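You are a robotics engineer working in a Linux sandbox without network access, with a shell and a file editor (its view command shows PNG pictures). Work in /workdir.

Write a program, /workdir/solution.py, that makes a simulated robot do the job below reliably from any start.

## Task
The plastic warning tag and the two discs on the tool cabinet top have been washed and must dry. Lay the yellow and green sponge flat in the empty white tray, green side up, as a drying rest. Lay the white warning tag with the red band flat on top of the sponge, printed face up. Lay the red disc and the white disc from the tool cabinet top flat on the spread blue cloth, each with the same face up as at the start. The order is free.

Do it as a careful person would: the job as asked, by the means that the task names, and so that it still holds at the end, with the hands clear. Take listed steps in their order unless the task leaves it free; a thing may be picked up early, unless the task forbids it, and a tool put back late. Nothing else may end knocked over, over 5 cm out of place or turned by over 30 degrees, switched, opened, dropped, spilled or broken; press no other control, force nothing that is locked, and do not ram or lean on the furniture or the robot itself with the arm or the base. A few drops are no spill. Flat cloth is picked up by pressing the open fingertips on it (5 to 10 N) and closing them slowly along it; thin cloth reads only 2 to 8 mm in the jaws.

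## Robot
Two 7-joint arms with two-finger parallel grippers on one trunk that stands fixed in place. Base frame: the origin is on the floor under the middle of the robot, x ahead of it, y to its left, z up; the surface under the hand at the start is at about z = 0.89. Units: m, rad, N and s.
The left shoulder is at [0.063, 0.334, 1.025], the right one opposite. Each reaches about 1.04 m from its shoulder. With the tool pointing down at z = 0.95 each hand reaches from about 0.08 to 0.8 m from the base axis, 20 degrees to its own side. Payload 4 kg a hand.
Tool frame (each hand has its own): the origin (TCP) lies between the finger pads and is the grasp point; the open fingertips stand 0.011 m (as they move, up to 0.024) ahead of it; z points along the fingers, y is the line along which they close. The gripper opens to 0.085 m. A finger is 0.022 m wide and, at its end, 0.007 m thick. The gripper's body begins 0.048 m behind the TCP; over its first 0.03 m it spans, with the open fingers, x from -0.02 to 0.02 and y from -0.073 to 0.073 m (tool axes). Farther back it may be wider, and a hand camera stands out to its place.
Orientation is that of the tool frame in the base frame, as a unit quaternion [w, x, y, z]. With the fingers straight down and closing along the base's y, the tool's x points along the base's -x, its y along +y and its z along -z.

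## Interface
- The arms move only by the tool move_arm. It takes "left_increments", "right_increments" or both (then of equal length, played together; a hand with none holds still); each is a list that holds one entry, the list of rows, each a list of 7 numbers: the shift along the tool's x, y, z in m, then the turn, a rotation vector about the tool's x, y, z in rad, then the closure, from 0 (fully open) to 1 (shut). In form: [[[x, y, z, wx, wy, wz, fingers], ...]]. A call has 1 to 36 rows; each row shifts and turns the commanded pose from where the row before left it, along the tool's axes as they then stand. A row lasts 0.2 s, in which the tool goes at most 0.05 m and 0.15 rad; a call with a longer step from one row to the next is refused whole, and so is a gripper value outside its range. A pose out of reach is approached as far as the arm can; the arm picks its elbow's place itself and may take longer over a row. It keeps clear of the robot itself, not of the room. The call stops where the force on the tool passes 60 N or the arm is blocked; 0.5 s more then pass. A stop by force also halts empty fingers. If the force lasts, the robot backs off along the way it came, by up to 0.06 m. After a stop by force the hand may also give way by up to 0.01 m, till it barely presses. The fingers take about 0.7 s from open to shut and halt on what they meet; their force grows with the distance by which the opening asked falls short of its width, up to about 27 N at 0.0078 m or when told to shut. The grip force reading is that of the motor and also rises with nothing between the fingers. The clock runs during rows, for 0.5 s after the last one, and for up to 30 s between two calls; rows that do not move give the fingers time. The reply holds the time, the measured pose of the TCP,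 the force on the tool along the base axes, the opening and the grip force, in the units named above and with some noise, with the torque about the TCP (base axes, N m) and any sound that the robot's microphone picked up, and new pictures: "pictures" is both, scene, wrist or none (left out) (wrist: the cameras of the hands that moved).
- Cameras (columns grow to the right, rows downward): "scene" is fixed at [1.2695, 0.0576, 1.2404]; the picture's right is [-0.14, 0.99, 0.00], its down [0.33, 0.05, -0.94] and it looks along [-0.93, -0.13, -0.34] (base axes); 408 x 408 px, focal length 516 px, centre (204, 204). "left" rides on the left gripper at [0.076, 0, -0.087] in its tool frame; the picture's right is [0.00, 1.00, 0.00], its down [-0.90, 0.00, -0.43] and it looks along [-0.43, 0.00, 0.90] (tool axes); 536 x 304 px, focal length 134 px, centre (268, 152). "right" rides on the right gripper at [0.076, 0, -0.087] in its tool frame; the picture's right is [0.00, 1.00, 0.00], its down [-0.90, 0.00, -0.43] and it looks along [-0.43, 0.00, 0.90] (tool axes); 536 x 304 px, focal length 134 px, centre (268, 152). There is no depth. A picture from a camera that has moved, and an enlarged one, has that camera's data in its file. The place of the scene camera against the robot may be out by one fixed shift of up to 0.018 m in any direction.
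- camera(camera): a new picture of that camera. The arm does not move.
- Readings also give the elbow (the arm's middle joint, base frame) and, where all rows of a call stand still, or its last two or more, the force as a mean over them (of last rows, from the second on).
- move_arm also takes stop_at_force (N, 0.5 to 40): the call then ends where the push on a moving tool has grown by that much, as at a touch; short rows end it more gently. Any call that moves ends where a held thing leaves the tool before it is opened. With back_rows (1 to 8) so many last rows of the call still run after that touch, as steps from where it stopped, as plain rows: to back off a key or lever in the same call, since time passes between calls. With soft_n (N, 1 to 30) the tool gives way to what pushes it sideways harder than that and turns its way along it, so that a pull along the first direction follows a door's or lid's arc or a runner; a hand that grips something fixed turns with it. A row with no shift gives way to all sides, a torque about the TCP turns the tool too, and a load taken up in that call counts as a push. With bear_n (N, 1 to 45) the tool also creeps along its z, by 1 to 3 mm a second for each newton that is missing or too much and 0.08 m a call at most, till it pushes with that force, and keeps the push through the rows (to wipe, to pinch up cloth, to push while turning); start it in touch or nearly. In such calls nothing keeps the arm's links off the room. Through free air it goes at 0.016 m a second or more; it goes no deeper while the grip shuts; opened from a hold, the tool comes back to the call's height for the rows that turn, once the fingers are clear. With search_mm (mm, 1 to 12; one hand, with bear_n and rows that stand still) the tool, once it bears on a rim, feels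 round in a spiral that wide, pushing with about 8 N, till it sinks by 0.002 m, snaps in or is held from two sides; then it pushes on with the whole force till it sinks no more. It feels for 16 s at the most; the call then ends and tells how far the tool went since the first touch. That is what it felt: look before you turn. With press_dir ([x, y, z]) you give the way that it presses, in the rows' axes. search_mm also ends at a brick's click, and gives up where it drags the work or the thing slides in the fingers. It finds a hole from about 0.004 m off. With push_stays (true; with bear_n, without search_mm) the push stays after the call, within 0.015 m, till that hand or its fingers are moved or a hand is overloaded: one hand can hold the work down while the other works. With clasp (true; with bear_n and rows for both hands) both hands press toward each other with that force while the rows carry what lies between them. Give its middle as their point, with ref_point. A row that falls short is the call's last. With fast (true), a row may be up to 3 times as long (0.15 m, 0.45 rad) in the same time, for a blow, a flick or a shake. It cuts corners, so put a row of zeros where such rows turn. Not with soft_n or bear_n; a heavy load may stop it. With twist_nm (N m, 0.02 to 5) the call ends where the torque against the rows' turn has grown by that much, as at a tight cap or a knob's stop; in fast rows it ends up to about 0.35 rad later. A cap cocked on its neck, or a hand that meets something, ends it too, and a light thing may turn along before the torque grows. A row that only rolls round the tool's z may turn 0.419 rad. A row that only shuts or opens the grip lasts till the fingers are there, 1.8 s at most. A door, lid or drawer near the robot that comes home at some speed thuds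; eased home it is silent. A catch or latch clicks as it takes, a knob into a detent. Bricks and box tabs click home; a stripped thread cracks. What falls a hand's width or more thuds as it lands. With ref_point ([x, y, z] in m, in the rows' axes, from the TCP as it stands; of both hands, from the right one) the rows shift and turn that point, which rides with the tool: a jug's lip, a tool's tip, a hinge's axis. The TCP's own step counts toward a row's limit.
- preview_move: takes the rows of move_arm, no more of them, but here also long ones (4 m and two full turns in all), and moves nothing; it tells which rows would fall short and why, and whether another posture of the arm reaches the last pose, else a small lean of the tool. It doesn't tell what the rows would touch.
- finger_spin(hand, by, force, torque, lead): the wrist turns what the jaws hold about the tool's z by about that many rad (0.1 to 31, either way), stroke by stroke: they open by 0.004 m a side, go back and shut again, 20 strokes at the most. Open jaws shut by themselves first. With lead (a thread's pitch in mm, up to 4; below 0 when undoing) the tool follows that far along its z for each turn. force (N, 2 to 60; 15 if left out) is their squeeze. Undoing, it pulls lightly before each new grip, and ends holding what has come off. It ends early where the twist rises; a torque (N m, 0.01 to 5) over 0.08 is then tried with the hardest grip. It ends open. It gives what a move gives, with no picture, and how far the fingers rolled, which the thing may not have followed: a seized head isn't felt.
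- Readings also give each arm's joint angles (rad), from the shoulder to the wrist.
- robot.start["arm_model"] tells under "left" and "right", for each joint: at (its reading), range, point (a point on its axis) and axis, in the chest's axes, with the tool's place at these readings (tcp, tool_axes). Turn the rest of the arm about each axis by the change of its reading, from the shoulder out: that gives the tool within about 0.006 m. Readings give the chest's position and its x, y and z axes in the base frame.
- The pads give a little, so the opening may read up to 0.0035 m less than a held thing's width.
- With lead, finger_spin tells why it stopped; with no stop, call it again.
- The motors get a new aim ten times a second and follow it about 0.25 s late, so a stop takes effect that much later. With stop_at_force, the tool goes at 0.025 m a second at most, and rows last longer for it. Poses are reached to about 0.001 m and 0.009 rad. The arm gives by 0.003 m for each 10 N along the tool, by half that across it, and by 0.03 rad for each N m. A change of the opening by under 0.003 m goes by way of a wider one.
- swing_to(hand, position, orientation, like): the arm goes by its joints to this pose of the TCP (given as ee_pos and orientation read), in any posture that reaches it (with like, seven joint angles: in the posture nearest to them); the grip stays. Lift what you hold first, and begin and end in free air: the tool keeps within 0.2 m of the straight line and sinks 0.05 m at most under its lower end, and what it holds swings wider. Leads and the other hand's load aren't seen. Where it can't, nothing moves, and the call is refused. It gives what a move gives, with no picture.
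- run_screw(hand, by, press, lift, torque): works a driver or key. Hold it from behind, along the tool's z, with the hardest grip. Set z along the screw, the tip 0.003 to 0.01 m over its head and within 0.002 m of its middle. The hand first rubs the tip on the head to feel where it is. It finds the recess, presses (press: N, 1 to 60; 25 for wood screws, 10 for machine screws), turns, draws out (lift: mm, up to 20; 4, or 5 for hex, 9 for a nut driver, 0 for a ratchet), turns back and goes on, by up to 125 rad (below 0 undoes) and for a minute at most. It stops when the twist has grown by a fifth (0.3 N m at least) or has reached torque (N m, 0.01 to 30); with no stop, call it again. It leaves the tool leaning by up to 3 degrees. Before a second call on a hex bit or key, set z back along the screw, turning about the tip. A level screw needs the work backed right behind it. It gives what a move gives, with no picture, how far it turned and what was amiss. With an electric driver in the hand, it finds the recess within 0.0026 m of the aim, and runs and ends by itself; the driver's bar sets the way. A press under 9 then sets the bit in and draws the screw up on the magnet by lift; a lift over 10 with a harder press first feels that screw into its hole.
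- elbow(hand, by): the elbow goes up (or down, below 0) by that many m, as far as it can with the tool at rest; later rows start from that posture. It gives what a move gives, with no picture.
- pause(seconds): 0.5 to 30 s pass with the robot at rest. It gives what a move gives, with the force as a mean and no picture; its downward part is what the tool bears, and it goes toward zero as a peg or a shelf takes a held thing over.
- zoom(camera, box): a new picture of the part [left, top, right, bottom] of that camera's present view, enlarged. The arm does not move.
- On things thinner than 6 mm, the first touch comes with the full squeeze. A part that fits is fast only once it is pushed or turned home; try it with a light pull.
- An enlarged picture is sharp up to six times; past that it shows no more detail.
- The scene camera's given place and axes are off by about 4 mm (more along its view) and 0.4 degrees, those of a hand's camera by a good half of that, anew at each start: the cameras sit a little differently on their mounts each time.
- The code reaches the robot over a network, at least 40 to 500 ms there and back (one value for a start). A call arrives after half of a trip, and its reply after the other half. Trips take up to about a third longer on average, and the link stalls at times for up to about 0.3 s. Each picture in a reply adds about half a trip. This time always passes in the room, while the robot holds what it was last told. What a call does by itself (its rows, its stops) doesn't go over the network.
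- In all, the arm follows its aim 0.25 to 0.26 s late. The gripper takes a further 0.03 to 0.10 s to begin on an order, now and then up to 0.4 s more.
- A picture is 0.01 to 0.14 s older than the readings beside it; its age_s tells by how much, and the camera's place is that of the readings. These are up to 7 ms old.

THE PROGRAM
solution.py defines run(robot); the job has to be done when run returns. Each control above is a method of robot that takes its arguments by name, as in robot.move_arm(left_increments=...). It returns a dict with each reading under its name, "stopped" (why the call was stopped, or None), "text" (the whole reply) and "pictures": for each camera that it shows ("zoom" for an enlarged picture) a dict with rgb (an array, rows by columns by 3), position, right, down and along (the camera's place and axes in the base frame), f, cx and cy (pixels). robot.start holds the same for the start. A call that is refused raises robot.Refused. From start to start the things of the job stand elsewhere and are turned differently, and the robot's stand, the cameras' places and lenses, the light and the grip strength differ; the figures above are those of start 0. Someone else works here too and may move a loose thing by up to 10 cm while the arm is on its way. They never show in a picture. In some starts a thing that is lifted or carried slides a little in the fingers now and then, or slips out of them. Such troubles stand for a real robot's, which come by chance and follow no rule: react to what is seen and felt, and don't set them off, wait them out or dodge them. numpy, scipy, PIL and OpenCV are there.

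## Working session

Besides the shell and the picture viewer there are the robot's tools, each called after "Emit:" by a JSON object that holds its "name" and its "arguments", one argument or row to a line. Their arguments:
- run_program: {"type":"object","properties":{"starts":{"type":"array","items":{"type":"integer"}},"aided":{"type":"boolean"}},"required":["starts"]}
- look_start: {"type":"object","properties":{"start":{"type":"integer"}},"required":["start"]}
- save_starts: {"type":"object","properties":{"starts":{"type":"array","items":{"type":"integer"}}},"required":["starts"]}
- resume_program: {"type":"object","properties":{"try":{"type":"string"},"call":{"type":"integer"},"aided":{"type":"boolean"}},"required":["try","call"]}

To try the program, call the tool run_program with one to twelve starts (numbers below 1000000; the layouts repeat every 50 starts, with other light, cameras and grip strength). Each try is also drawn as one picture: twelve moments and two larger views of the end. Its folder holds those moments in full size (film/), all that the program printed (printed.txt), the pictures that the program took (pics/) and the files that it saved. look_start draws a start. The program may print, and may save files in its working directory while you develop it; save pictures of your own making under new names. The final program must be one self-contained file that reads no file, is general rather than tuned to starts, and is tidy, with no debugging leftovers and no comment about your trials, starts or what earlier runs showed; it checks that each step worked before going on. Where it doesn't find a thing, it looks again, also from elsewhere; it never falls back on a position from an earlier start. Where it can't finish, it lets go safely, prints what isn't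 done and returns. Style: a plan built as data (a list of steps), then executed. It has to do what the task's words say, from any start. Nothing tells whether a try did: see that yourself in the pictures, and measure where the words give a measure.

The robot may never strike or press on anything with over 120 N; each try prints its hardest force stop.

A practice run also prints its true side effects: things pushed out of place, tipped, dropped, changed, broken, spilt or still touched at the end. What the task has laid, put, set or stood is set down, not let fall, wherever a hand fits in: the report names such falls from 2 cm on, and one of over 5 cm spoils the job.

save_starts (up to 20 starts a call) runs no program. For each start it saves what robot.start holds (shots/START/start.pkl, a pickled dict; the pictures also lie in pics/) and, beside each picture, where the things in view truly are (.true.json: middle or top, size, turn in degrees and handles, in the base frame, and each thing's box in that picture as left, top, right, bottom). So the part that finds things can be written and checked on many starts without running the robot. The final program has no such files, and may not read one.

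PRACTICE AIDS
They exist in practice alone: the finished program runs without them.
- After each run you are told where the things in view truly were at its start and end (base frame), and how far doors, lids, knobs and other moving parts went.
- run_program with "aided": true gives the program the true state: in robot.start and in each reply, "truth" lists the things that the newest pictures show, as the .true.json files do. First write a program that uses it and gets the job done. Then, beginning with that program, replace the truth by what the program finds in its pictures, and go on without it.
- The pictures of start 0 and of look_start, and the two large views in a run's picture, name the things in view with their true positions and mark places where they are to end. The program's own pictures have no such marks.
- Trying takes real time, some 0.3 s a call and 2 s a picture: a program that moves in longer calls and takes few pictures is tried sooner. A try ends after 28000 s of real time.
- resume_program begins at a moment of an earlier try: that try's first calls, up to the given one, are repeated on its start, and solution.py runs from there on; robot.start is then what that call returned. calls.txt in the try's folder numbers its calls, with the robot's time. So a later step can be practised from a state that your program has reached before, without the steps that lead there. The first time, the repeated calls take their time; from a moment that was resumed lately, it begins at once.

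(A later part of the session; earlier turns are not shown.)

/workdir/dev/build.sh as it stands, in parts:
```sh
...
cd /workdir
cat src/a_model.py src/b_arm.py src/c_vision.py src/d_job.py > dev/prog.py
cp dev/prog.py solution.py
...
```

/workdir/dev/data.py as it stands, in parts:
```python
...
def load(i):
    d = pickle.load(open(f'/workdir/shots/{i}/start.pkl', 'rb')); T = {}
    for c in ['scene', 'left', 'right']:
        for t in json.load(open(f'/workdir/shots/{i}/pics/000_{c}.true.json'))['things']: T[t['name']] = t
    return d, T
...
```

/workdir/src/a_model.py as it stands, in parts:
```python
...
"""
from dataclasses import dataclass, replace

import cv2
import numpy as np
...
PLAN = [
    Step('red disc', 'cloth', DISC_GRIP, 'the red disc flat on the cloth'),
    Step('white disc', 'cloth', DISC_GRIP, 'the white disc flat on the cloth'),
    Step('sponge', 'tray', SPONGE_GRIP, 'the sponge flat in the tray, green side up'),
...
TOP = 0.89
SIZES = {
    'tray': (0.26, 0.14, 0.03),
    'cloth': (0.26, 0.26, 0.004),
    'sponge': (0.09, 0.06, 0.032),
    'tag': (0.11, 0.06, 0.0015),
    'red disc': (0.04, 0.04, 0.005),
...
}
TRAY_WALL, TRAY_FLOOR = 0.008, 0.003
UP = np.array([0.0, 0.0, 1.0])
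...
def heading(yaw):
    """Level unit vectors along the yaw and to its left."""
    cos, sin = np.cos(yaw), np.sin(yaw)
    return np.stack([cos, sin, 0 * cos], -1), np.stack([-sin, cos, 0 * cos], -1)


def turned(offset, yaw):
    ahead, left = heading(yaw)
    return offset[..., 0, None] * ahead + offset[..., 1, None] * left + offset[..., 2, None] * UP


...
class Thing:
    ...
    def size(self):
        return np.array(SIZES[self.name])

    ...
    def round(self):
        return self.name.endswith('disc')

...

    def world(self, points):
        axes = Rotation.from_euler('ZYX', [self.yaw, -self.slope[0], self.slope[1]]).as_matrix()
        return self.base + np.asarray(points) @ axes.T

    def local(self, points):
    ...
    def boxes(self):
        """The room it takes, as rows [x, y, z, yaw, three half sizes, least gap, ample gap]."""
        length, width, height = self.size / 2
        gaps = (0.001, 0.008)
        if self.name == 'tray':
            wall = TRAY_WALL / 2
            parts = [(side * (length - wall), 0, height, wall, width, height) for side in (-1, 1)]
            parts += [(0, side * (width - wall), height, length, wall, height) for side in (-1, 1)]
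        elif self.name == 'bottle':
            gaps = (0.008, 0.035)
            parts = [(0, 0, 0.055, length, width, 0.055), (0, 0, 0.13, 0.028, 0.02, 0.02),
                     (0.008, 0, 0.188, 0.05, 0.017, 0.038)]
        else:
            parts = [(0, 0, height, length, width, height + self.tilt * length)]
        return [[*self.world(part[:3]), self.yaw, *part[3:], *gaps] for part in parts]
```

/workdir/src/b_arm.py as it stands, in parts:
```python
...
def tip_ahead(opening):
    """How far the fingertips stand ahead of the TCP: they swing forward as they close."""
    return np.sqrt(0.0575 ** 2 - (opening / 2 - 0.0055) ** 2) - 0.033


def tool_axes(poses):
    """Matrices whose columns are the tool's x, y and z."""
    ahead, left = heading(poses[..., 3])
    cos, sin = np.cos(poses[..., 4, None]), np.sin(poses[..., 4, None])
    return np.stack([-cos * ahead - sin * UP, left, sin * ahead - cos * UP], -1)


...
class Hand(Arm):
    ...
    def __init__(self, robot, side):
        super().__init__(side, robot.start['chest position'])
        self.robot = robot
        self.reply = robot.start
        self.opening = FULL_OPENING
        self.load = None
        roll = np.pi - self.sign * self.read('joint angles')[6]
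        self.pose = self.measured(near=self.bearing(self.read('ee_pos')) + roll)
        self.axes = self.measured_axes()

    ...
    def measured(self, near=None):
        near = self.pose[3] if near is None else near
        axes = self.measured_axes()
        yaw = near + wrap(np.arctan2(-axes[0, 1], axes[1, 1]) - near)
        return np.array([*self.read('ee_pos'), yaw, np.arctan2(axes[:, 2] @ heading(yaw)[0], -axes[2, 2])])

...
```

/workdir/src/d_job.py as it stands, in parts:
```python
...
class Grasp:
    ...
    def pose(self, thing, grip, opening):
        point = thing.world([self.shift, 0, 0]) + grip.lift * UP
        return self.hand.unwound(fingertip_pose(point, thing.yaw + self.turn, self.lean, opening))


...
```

View /workdir/pics/o.png

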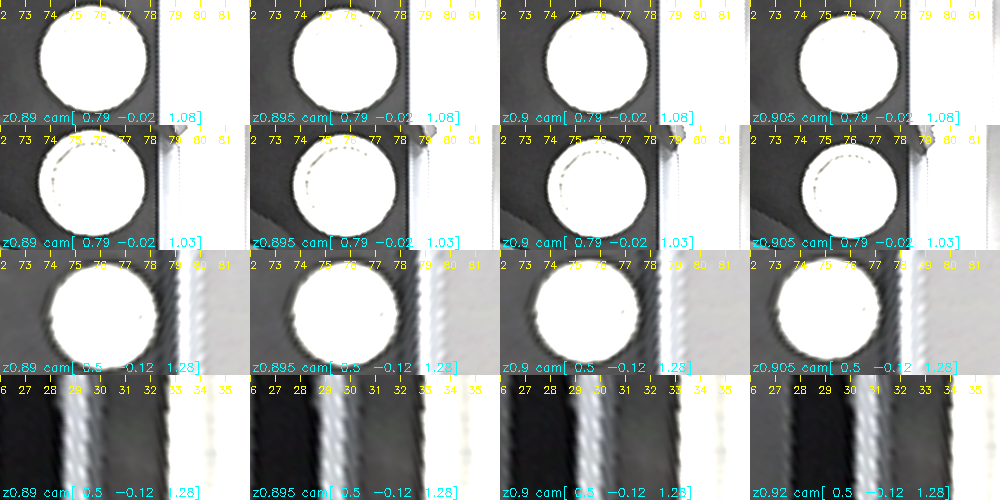

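```bash
cd /workdir && python3 - <<'E'
p='src/a_model.py'; s=open(p).read()
s=s.replace("SIZES = {\n","SIZES = {\n    'cabinet': (0.72, 0.50, 0.01),      # the rim round its top\n")
s=s.replace("TRAY_WALL, TRAY_FLOOR = 0.008, 0.003","WALL, TRAY_FLOOR = 0.008, 0.003")
s=s.replace('''        if self.name == 'tray':
            wall = TRAY_WALL / 2''','''        if self.name in ('tray', 'cabinet'):
            wall = WALL / 2''')
s=s.replace('''    def world(self, points):
        axes = Rotation.from_euler('ZYX', [self.yaw, -self.slope[0], self.slope[1]]).as_matrix()
        return self.base + np.asarray(points) @ axes.T
''','''    @cached_property
    def axes(self):
        return Rotation.from_euler('ZYX', [self.yaw, -self.slope[0], self.slope[1]]).as_matrix()

    def world(self, points):
        return self.base + np.asarray(points) @ self.axes.T
''')
s=s.replace("from dataclasses import dataclass, replace\n","from dataclasses import dataclass, replace\nfrom functools import cached_property\n")
open(p,'w').write(s)
E
cat > src/c_vision.py <<'E'


# ---------------------------------------------------------------- seeing

@dataclass(frozen=True)
class Patch:
    """A part of a thing's upper face that stands out from its surroundings in one colour."""
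    colour: str
    size: tuple
    high: float             # height of the face
    low: float              # height down to which the sides have the same colour
    shift: float = 0.0      # of its middle, along the thing
    round: bool = False
    slack: float = 0.001    # by how much the true outline may differ

    @cached_property
    def outline(self):
        """Points along the edge, leaving out the corners, and their outward normals."""
        half = np.array([*self.size, 0]) / 2
        if self.round:
            normals = heading(np.arange(0, 2 * np.pi, np.pi / 14))[0]
            points = normals * half
        else:
            points, normals = [], []
            for normal, along in zip(*heading(np.arange(4) * np.pi / 2)):
                reach = np.abs(along) @ half
                count = max(3, round(40 * reach / half.sum()))
                points += [normal * half + gone * along for gone in np.linspace(-1, 1, count) * (reach - 0.008)]
                normals += [normal] * count
        return np.array(points) + [self.shift, 0, self.high], np.array(normals)

    def kernel(self, yaw, cell):
        """Weights that give the patch's mean less that of a band around it, on a level grid."""
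        band = 3 * cell
        count = int((np.hypot(*self.size) / 2 + self.shift + band) / cell) + 1
        local = turned(level_grid(np.arange(-count, count + 1) * cell, np.arange(-count, count + 1) * cell, 0), -yaw)
        offsets = np.abs(local[..., :2] - [self.shift, 0])
        beyond = (np.linalg.norm(offsets, axis=-1) - self.size[0] / 2 if self.round
                  else (offsets - np.array(self.size) / 2).max(-1))
        inside, around = (-2 * band < beyond) & (beyond < 0), (0 <= beyond) & (beyond < band)
        return np.float32(inside / inside.sum() - around / around.sum())


LOOKS = {
    'cabinet': [Patch('dark', (0.704, 0.484), 0.01, 0.01, slack=0.003)],
    'tray': [Patch('light', (0.26, 0.14), 0.03, 0.0, slack=0.003)],
    'cloth': [Patch('blue', (0.26, 0.26), 0.003, 0.003, slack=0.008)],
    'sponge': [Patch('green', (0.09, 0.06), 0.032, 0.024, slack=0.002)],
    'tag': [Patch('red', (0.022, 0.06), 0.0015, 0.0015, shift=0.011),
            Patch('light', (0.11, 0.06), 0.0015, 0.0015),
            Patch('dark', (0.018, 0.018), 0.0015, 0.0015, shift=0.038, round=True)],
    'red disc': [Patch('red', (0.04, 0.04), 0.005, 0.0, round=True)],
    'white disc': [Patch('light', (0.04, 0.04), 0.005, 0.0, round=True)],
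}


def level_grid(xs, ys, z):
    return np.stack(np.broadcast_arrays(xs[:, None], ys, z), -1)


def finger_hulls(opening):
    """Corner points, in the tool's axes, of the parts of the gripper that its own camera sees."""
    tip, half = tip_ahead(opening), opening / 2
    pad = [(0.012, half - 0.001, tip + 0.001), (0.012, half + 0.009, tip + 0.001),
           (0.012, half - 0.001, tip - 0.04), (0.014, half + 0.022, tip - 0.036)]
    links = [(0.02, half - 0.001, tip - 0.038), (0.02, half + 0.03, tip - 0.04),
             (0.02, 0.005, -0.062), (0.02, 0.075, -0.07)]
    palm = [(0.03, 0.0, -0.09), (0.03, 0.05, -0.09), (0.016, 0.0, -0.046), (0.016, 0.03, -0.046)]
    return [np.array([(front * x, side * y, z) for x, y, z in part for front in (-1, 1)])
            for part in (pad, links, palm) for side in (-1, 1)]


class View:
    """A hand camera's picture as colour maps, in which a thing of that colour reads about 1."""

    def __init__(self, picture, pose, opening):
        self.position = np.asarray(picture['position'], float)
        self.axes = np.array([picture['right'], picture['down'], picture['along']], float)
        self.focal, self.centre = picture['f'], np.array([picture['cx'], picture['cy']]) - 0.5
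        rgb = cv2.GaussianBlur(np.float32(picture['rgb']) / 255, (0, 0), 0.7)
        self.free = np.ones(rgb.shape[:2], np.float32)
        for hull in finger_hulls(opening):
            self.hide(pose[:3] + hull @ tool_axes(pose).T)
        shown = rgb[self.free > 0]
        grey = shown[(np.ptp(shown, axis=1) < 0.3 * shown.max(1)) & (shown.max(1) < 0.95)].mean(0)
        red, green, blue = np.moveaxis(rgb * grey.mean() / grey, -1, 0)
        darkest, white = np.percentile(shown.min(1), [10, 99.5])
        light = (np.minimum(red, np.minimum(green, blue)) - darkest) / (white - darkest)
        self.maps = {
            'light': light / 0.7,
            'dark': 1 - light / 0.35,
            'red': (red - green - np.abs(green - blue)) / (0.35 * white),
            'green': (green - np.maximum(red, blue)) / (0.12 * white),
            'blue': (blue - np.maximum(red, green)) / (0.25 * white),
            'orange': np.minimum(red - green, green - blue) / (0.2 * white),
        }

    def pixels(self, points):
        seen = (points - self.position) @ self.axes.T
        return self.centre + self.focal * seen[..., :2] / np.maximum(seen[..., 2:], 1e-3)

    def hide(self, points):
        cv2.fillConvexPoly(self.free, cv2.convexHull(np.int32(np.round(self.pixels(points)))), 0)

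    def read(self, colour, pixels):
        """Values of a colour map at these pixels, and whether each of them is in plain view."""
        spots = np.float32(np.clip(pixels, -9, 9999)).reshape(len(pixels), -1, 2)
        values, free = (cv2.remap(np.float32(image), spots, None, cv2.INTER_LINEAR).reshape(pixels.shape[:-1])
                        for image in (self.maps[colour], self.free))
        return values, free > 0.99

    def steep(self, points):
        """Whether the points are seen from high enough above to be measured."""
        rays = self.position - points
        return rays[..., 2] > 0.4 * np.linalg.norm(rays, axis=-1)


def edges(view, thing, patch, reach):
    """Looks for the patch's edge across its outline, as far as reach.

    Returns the outline's points in view, their normals in the picture, how many pixels farther
    out the edge lies, the contrast there, and the pixels by which an edge may be off.
    """
    points, normals = patch.outline
    facing = np.sum((view.position - thing.world(points)) * (normals @ thing.axes.T), axis=1) > 0
    points = points - np.outer(facing, (patch.high - patch.low) * UP)
    pixels = view.pixels(thing.world(points))
    outward, tangent = (view.pixels(thing.world(points + 1e-3 * way)) - pixels
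                        for way in (normals, np.cross(UP, normals)))
    tangent /= np.linalg.norm(tangent, axis=1, keepdims=True) + 1e-9
    outward -= np.sum(outward * tangent, axis=1, keepdims=True) * tangent
    scale = np.linalg.norm(outward, axis=1) + 1e-9
    outward /= scale[:, None]
    scale *= 1e3
    spread = np.linspace(-1, 1, 21)
    steps = np.maximum(2.5, (reach + patch.slack) * scale)[:, None] * spread
    (inner, inner_free), (outer, outer_free) = (
        view.read(patch.colour, pixels[:, None] + (steps + side)[..., None] * outward[:, None]) for side in (-1.5, 1.5))
    free = inner_free & outer_free
    drop = np.where(free, inner - outer, 0)
    best = np.argmax(drop * np.exp(-spread ** 2), axis=1)[:, None]
    contrast, peak = np.take_along_axis(drop, best, 1), np.take_along_axis(steps, best, 1)
    weights = np.maximum(drop - 0.6 * contrast, 0) * (np.abs(steps - peak) < 2.5) + 1e-9 * (steps == peak)
    offsets = np.sum(weights * steps, axis=1) / weights.sum(1)
    shown = free[:, 7:14].all(1) & view.steep(thing.world(points))
    return points[shown], outward[shown], offsets[shown], contrast[shown, 0], 1 + patch.slack * scale[shown]


EDGE_CONTRAST = 0.2


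def fit(views, thing, freedom):
    """Moves the thing until its outlines lie on the pictures' edges; freedom limits x, y, z, yaw and the slopes."""
    def posed(values):
        return Thing(thing.name, values[:3], values[3], tuple(values[4:]))

    start = np.array([*thing.base, thing.yaw, *thing.slope])
    values, stiffness = start.copy(), np.diag(1 / np.array(freedom))
    for reach in (0.014, 0.01, 0.007, 0.005, 0.003, 0.003):
        now, nudged = posed(values), [posed(values + nudge) for nudge in 1e-4 * np.eye(6)]
        rows, wanted = [stiffness], [stiffness @ (start - values)]
        for view in views:
            for patch in LOOKS[thing.name]:
                points, normals, offsets, contrasts, slack = edges(view, now, patch, reach)
                moves = np.array([view.pixels(other.world(points)) for other in nudged]) - view.pixels(now.world(points))
                weights = np.clip(contrasts / EDGE_CONTRAST - 0.5, 0, 1) / np.hypot(slack, offsets * 0.003 / reach)
                rows.append(np.sum(moves * normals, axis=2).T * 1e4 * weights[:, None])
                wanted.append(offsets * weights)
        values += np.linalg.lstsq(np.vstack(rows), np.concatenate(wanted), rcond=None)[0]
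    return posed(values)


def support(views, thing):
    """The share of the thing's outline that is in view, and the share of that which lies on an edge."""
    shown, shares = [], []
    for patch in LOOKS[thing.name]:
        found = [edges(view, thing, patch, 0.003) for view in views]
        hits = np.concatenate([(np.abs(offsets) < slack) & (contrasts > EDGE_CONTRAST)
                               for _, _, offsets, contrasts, slack in found])
        shown.append(len(hits) / len(patch.outline[0]))
        shares.append(hits.mean() if len(hits) else 0.0)
    return shown[0], (shares[0] + np.mean(shares)) / 2


def sightings(views, name, level, count=3):
    """Rough places where the pictures, laid on a level plane, look most like the thing."""
    cell = max(0.003, SIZES[name][0] / 60)
    grid = level_grid(np.arange(0.15, 1.05, cell), np.arange(-0.65, 0.65, cell), level + LOOKS[name][0].high)
    plans = {}
    for colour in {patch.colour for patch in LOOKS[name]}:
        total, weight = 0, 1e-6
        for view in views:
            values, free = view.read(colour, view.pixels(grid))
            sharpness = (free & view.steep(grid)) / np.sum((grid - view.position) ** 2, axis=-1)
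            total, weight = total + np.clip(values, 0, 1) * sharpness, weight + sharpness
        plans[colour] = np.float32(total / weight)
    period = {'tag': 2 * np.pi, 'cloth': np.pi / 2}.get(name, np.pi)
    yaws = [0.0] if name.endswith('disc') else np.arange(0, period, np.pi / (36 if name == 'cabinet' else 18))
    scores = np.array([sum(cv2.filter2D(plans[patch.colour], -1, patch.kernel(yaw, cell)) for patch in LOOKS[name])
                       for yaw in yaws])
    best = scores.max(0)
    for _ in range(count):
        spot = np.unravel_index(best.argmax(), best.shape)
        if best[spot] < 0.15:
            return
        yield Thing(name, np.array([*grid[spot][:2], level]), yaws[scores[:, spot[0], spot[1]].argmax()])
        best[np.linalg.norm(grid - grid[spot], axis=-1) < 0.3 * SIZES[name][0]] = 0
E
cat > dev/vis.py <<'E'
import sys,pickle,glob,time
exec(open('/workdir/src/a_model.py').read()+open('/workdir/src/b_arm.py').read()+open('/workdir/src/c_vision.py').read())
np.set_printoptions(precision=3,suppress=True,linewidth=200)
def shots(run): return pickle.load(open(f'/workdir/runs/{run}/shots.pkl','rb'))
def views(s):
    out=[]
    for p in s['pics']:
        h=min(s['hands'],key=lambda h:np.linalg.norm(h[1][:3]-p['position'])); v=View(p,h[1],h[2]); v.rgb=p['rgb']; out.append(v)
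    return out
def truth(s):
    T={n:Thing(n,np.array(b),y,tuple(sl)) for n,(b,y,sl) in s['truth'].items()}
    if 'bottle' in T:
        b=T['bottle'].base; T['cabinet']=Thing('cabinet',np.array([b[0]+.16,b[1]-.27,TOP]) if b[0]<.6 else np.array([b[0]-.16,b[1]+.27,TOP]),np.pi/2)
    return T
def draw(v,things,sc=1,col=(255,255,0)):
    im=cv2.resize(v.rgb,None,fx=sc,fy=sc,interpolation=cv2.INTER_CUBIC)
    for c in cv2.findContours(np.uint8(v.free<.5),cv2.RETR_LIST,cv2.CHAIN_APPROX_NONE)[0]: cv2.polylines(im,[np.int32((c+.5)*sc)],True,(255,0,255))
    for t in things:
        for p in LOOKS.get(t.name,[]):
            pts,n,o,c,sl=edges(v,t,p,.003)
            for q,oo,cc,ss in zip(v.pixels(t.world(pts)),o,c,sl): cv2.circle(im,tuple(np.int32((q+.5)*sc)),1,(0,255,0) if abs(oo)<ss and cc>EDGE_CONTRAST else (255,128,0),-1)
    return im
def sheet(ims,cols,out='/workdir/pics/o.png'):
    ims=list(ims)
    while len(ims)%cols: ims.append(0*ims[0])
    cv2.imwrite(out,np.vstack([np.hstack(ims[i:i+cols]) for i in range(0,len(ims),cols)])[...,::-1])
E
cat > dev/t1.py <<'E'
exec(open('/workdir/dev/vis.py').read())
ims=[]
for r,k in [('010_start38',0),('010_start38',3),('010_start38',11),('010_start38',14),('010_start38',16),('011_start14',17),('011_start8',24),('011_start32',4)]:
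    s=shots(r)[k]
    for v in views(s): ims.append(draw(v,truth(s).values()))
sheet(ims,3)
E
python3 dev/t1.py
```

```text
(no output)
```

View /workdir/pics/o.png

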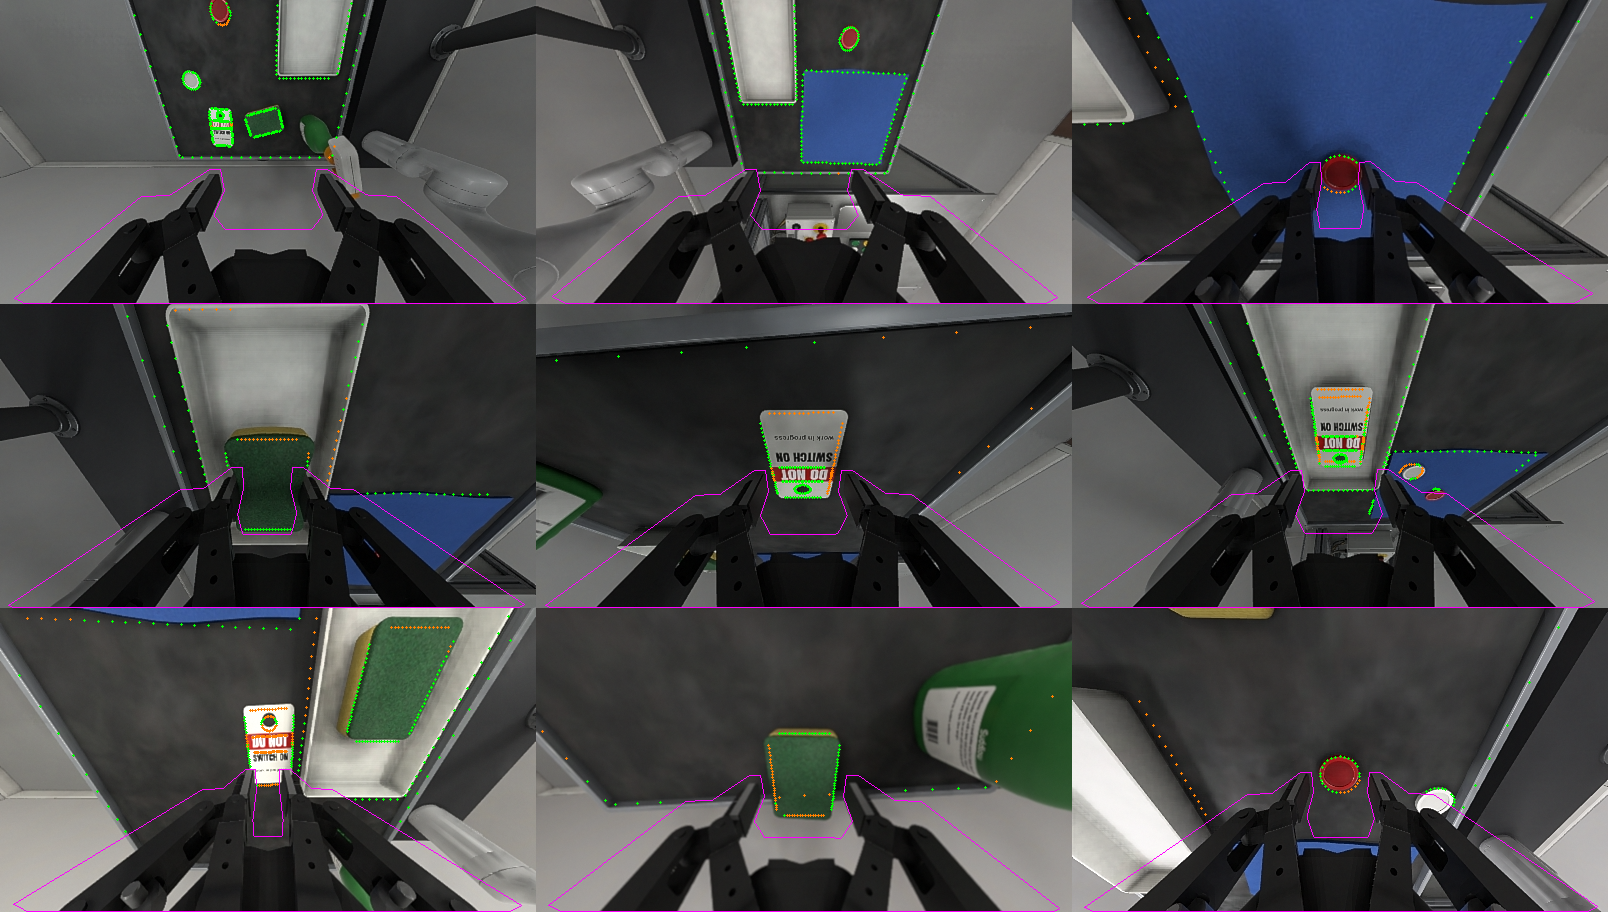

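```bash
cd /workdir && python3 - <<'E'
p='src/c_vision.py'; s=open(p).read()
s=s.replace('''           (0.012, half - 0.001, tip - 0.04), (0.014, half + 0.022, tip - 0.036)]
    links = [(0.02, half - 0.001, tip - 0.038), (0.02, half + 0.03, tip - 0.04),''','''           (0.012, half - 0.001, tip - 0.04), (0.012, half + 0.014, tip - 0.04)]
    links = [(0.015, half - 0.001, tip - 0.04), (0.015, half + 0.03, tip - 0.043),''')
open(p,'w').write(s)
E
cat > dev/t2.py <<'E'
exec(open('/workdir/dev/vis.py').read())
from collections import defaultdict
D=defaultdict(list); E=defaultdict(list)
for r in sorted(glob.glob('/workdir/runs/01[01]_*')):
    for s in shots(r.split('/')[-1]):
        V=views(s); T=truth(s)
        for n,t in T.items():
            if n not in LOOKS or t.tilt>.03 or any(h[0]==n for h in s['held']): continue
            shown,sh=support(V,t)
            dist=min(np.linalg.norm(v.position-t.base) for v in V)
            if shown<(.8 if n not in('tray','cabinet') else .5): continue
            if n=='sponge' and 'tag' in T and T['tag'].base[2]>.91: continue
            f=fit(V,t,[.05,.05,1e-5,.5,1e-5,1e-5]); near=dist<.25
            E[n,near].append([*(f.base-t.base)[:2]*1e3,np.degrees(f.yaw-t.yaw),support(V,f)[1]])
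            for v in V:
                for k,p in enumerate(LOOKS[n]):
                    pts,nr,o,c,sl=edges(v,f,p,.005)
                    if not len(pts): continue
                    sc=(sl-1)/p.slack; low=pts[:,2]<p.high-1e-6
                    side=np.where(np.abs(pts[:,0]-p.shift)>p.size[0]/2-1e-4,'end','side') if not p.round else np.full(len(pts),'o')
                    for oo,cc,ss,l,sd in zip(o,c,sc,low,side): D[n,k,near,sd,bool(l)].append((oo/ss*1e3,cc))
for k in sorted(D):
    a=np.array(D[k]); g=a[a[:,1]>.2]
    if len(g)>100: print(k[0],k[1],'near' if k[2] else 'far ',k[3],'facing' if k[4] else '',len(a),'off mm',np.percentile(g[:,0],[20,50,80]).round(1),'contrast',np.percentile(a[:,1],[5,20,50]).round(2))
for k in sorted(E):
    a=np.array(E[k]); print(k,len(a),'rms',np.sqrt((a[:,:3]**2).mean(0)).round(1),'max',np.abs(a[:,:3]).max(0).round(1),'support',np.percentile(a[:,3],[0,5,50]).round(2))
E
python3 dev/t2.py
```

```text
cabinet 0 far  end  1337 off mm [-5.2 -3.3 -1.8] contrast [0.52 0.98 1.19]
cabinet 0 far  side  2373 off mm [-2.5 -1.5 -0.2] contrast [0.39 0.95 1.32]
cloth 0 far  end  1879 off mm [-0.8  0.6  4.1] contrast [0.78 0.83 0.9 ]
cloth 0 far  side  1806 off mm [-1.2  1.2  3.3] contrast [0.77 0.83 0.89]
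red disc 0 far  o  983 off mm [-0.4  0.2  0.6] contrast [0.92 1.27 1.97]
red disc 0 far  o facing 926 off mm [-0.9  0.1  0.4] contrast [0.9  1.11 1.75]
red disc 0 near o  712 off mm [-0.4 -0.1  0.3] contrast [0.84 1.01 1.24]
red disc 0 near o facing 492 off mm [-0.5 -0.1  0.2] contrast [0.85 1.02 1.31]
sponge 0 far  end  624 off mm [0.5 1.8 3.1] contrast [0.63 0.66 0.71]
sponge 0 far  end facing 560 off mm [0.2 1.2 2.2] contrast [0.79 0.91 1.12]
sponge 0 far  side  1002 off mm [1.5 2.  3.4] contrast [0.59 0.63 0.69]
sponge 0 far  side facing 682 off mm [0.9 1.5 1.9] contrast [0.93 1.06 1.16]
sponge 0 near end  953 off mm [1.2 2.2 3.9] contrast [0.21 0.5  0.63]
sponge 0 near end facing 640 off mm [0.7 1.2 1.9] contrast [0.75 0.92 1.18]
sponge 0 near side  2211 off mm [1.9 2.4 3.3] contrast [0.44 0.52 0.62]
sponge 0 near side facing 168 off mm [1.3 1.6 2.6] contrast [0.85 0.91 0.99]
tag 0 far  end  3199 off mm [0.7 1.5 2.2] contrast [0.36 0.45 0.64]
tag 0 far  side  1214 off mm [0.7 2.1 3.2] contrast [0.64 0.78 1.04]
tag 0 near end  4621 off mm [0.3 0.6 0.9] contrast [0.54 0.74 0.91]
tag 0 near side  1711 off mm [0.1 0.6 0.9] contrast [0.71 0.98 1.23]
tag 1 far  end  1455 off mm [0.3 1.2 2.2] contrast [0.39 1.09 1.18]
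tag 1 far  side  2805 off mm [-1.   0.7  1.6] contrast [0.41 0.76 1.15]
tag 1 near end  1992 off mm [0.  0.7 1.3] contrast [0.3  1.01 1.16]
tag 1 near side  4014 off mm [-0.4  0.4  0.8] contrast [0.22 0.77 1.12]
tag 2 far  o  1544 off mm [-1.8 -1.3 -0.7] contrast [2.1  2.2  2.36]
tag 2 near o  2169 off mm [-0.8 -0.5 -0.3] contrast [1.93 2.18 2.35]
tray 0 far  end  790 off mm [-3.  -0.2  1.4] contrast [0.79 0.88 0.99]
tray 0 far  end facing 691 off mm [-3.3 -0.1  0.9] contrast [0.62 1.03 1.15]
tray 0 far  side  1999 off mm [-1.9  0.7  1.5] contrast [0.41 0.87 1.07]
tray 0 far  side facing 1315 off mm [-2.7 -0.1  1. ] contrast [0.2  0.33 0.85]
tray 0 near end  641 off mm [-0.1  0.1  1.3] contrast [0.81 0.97 1.12]
tray 0 near side  1188 off mm [-0.5  0.3  1.2] contrast [0.68 0.9  1.07]
white disc 0 far  o  1213 off mm [-1.5 -0.3  0.5] contrast [1.01 1.09 1.21]
white disc 0 far  o facing 1160 off mm [-2.6 -0.8  0.2] contrast [0.83 1.05 1.2 ]
white disc 0 near o  1017 off mm [-0.7 -0.   0.3] contrast [0.77 0.94 1.1 ]
white disc 0 near o facing 691 off mm [-0.9 -0.2  0.2] contrast [0.81 1.01 1.14]
('cabinet', np.False_) 47 rms [1.7 2.5 0.3] max [3.2 7.7 0.6] support [0.87 0.88 0.95]
('cloth', np.False_) 47 rms [1.4 2.3 0.2] max [2.3 5.7 0.4] support [1. 1. 1.]
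('red disc', np.False_) 64 rms [2.3 2.6 0. ] max [8.3 5.5 0.1] support [0.82 0.86 1.  ]
('red disc', np.True_) 43 rms [1.5 2.  0. ] max [3.1 4.5 0.1] support [0.93 1.   1.  ]
('sponge', np.False_) 34 rms [1.9 3.  0.4] max [3.6 5.9 1.2] support [1. 1. 1.]
('sponge', np.True_) 50 rms [2.1 2.2 0.5] max [7.  4.7 1.7] support [0.   0.07 0.99]
('tag', np.False_) 51 rms [2.4 3.1 0.8] max [6.1 7.3 3.4] support [0.7  0.82 0.98]
('tag', np.True_) 80 rms [1.5 2.6 0.3] max [3.9 5.9 1. ] support [0.8  0.92 0.98]
('tray', np.False_) 60 rms [5.  5.6 0.7] max [18.1 23.7  2.3] support [0.49 0.64 0.97]
('tray', np.True_) 40 rms [2.8 3.3 0.8] max [11.5  7.8  4.3] support [0.67 0.8  1.  ]
('white disc', np.False_) 73 rms [3.7 2.8 0. ] max [11.8  9.6  0.1] support [0.36 0.47 1.  ]
('white disc', np.True_) 61 rms [2.5 1.6 0. ] max [9.7 4.4 0.1] support [0.54 0.79 1.  ]
```

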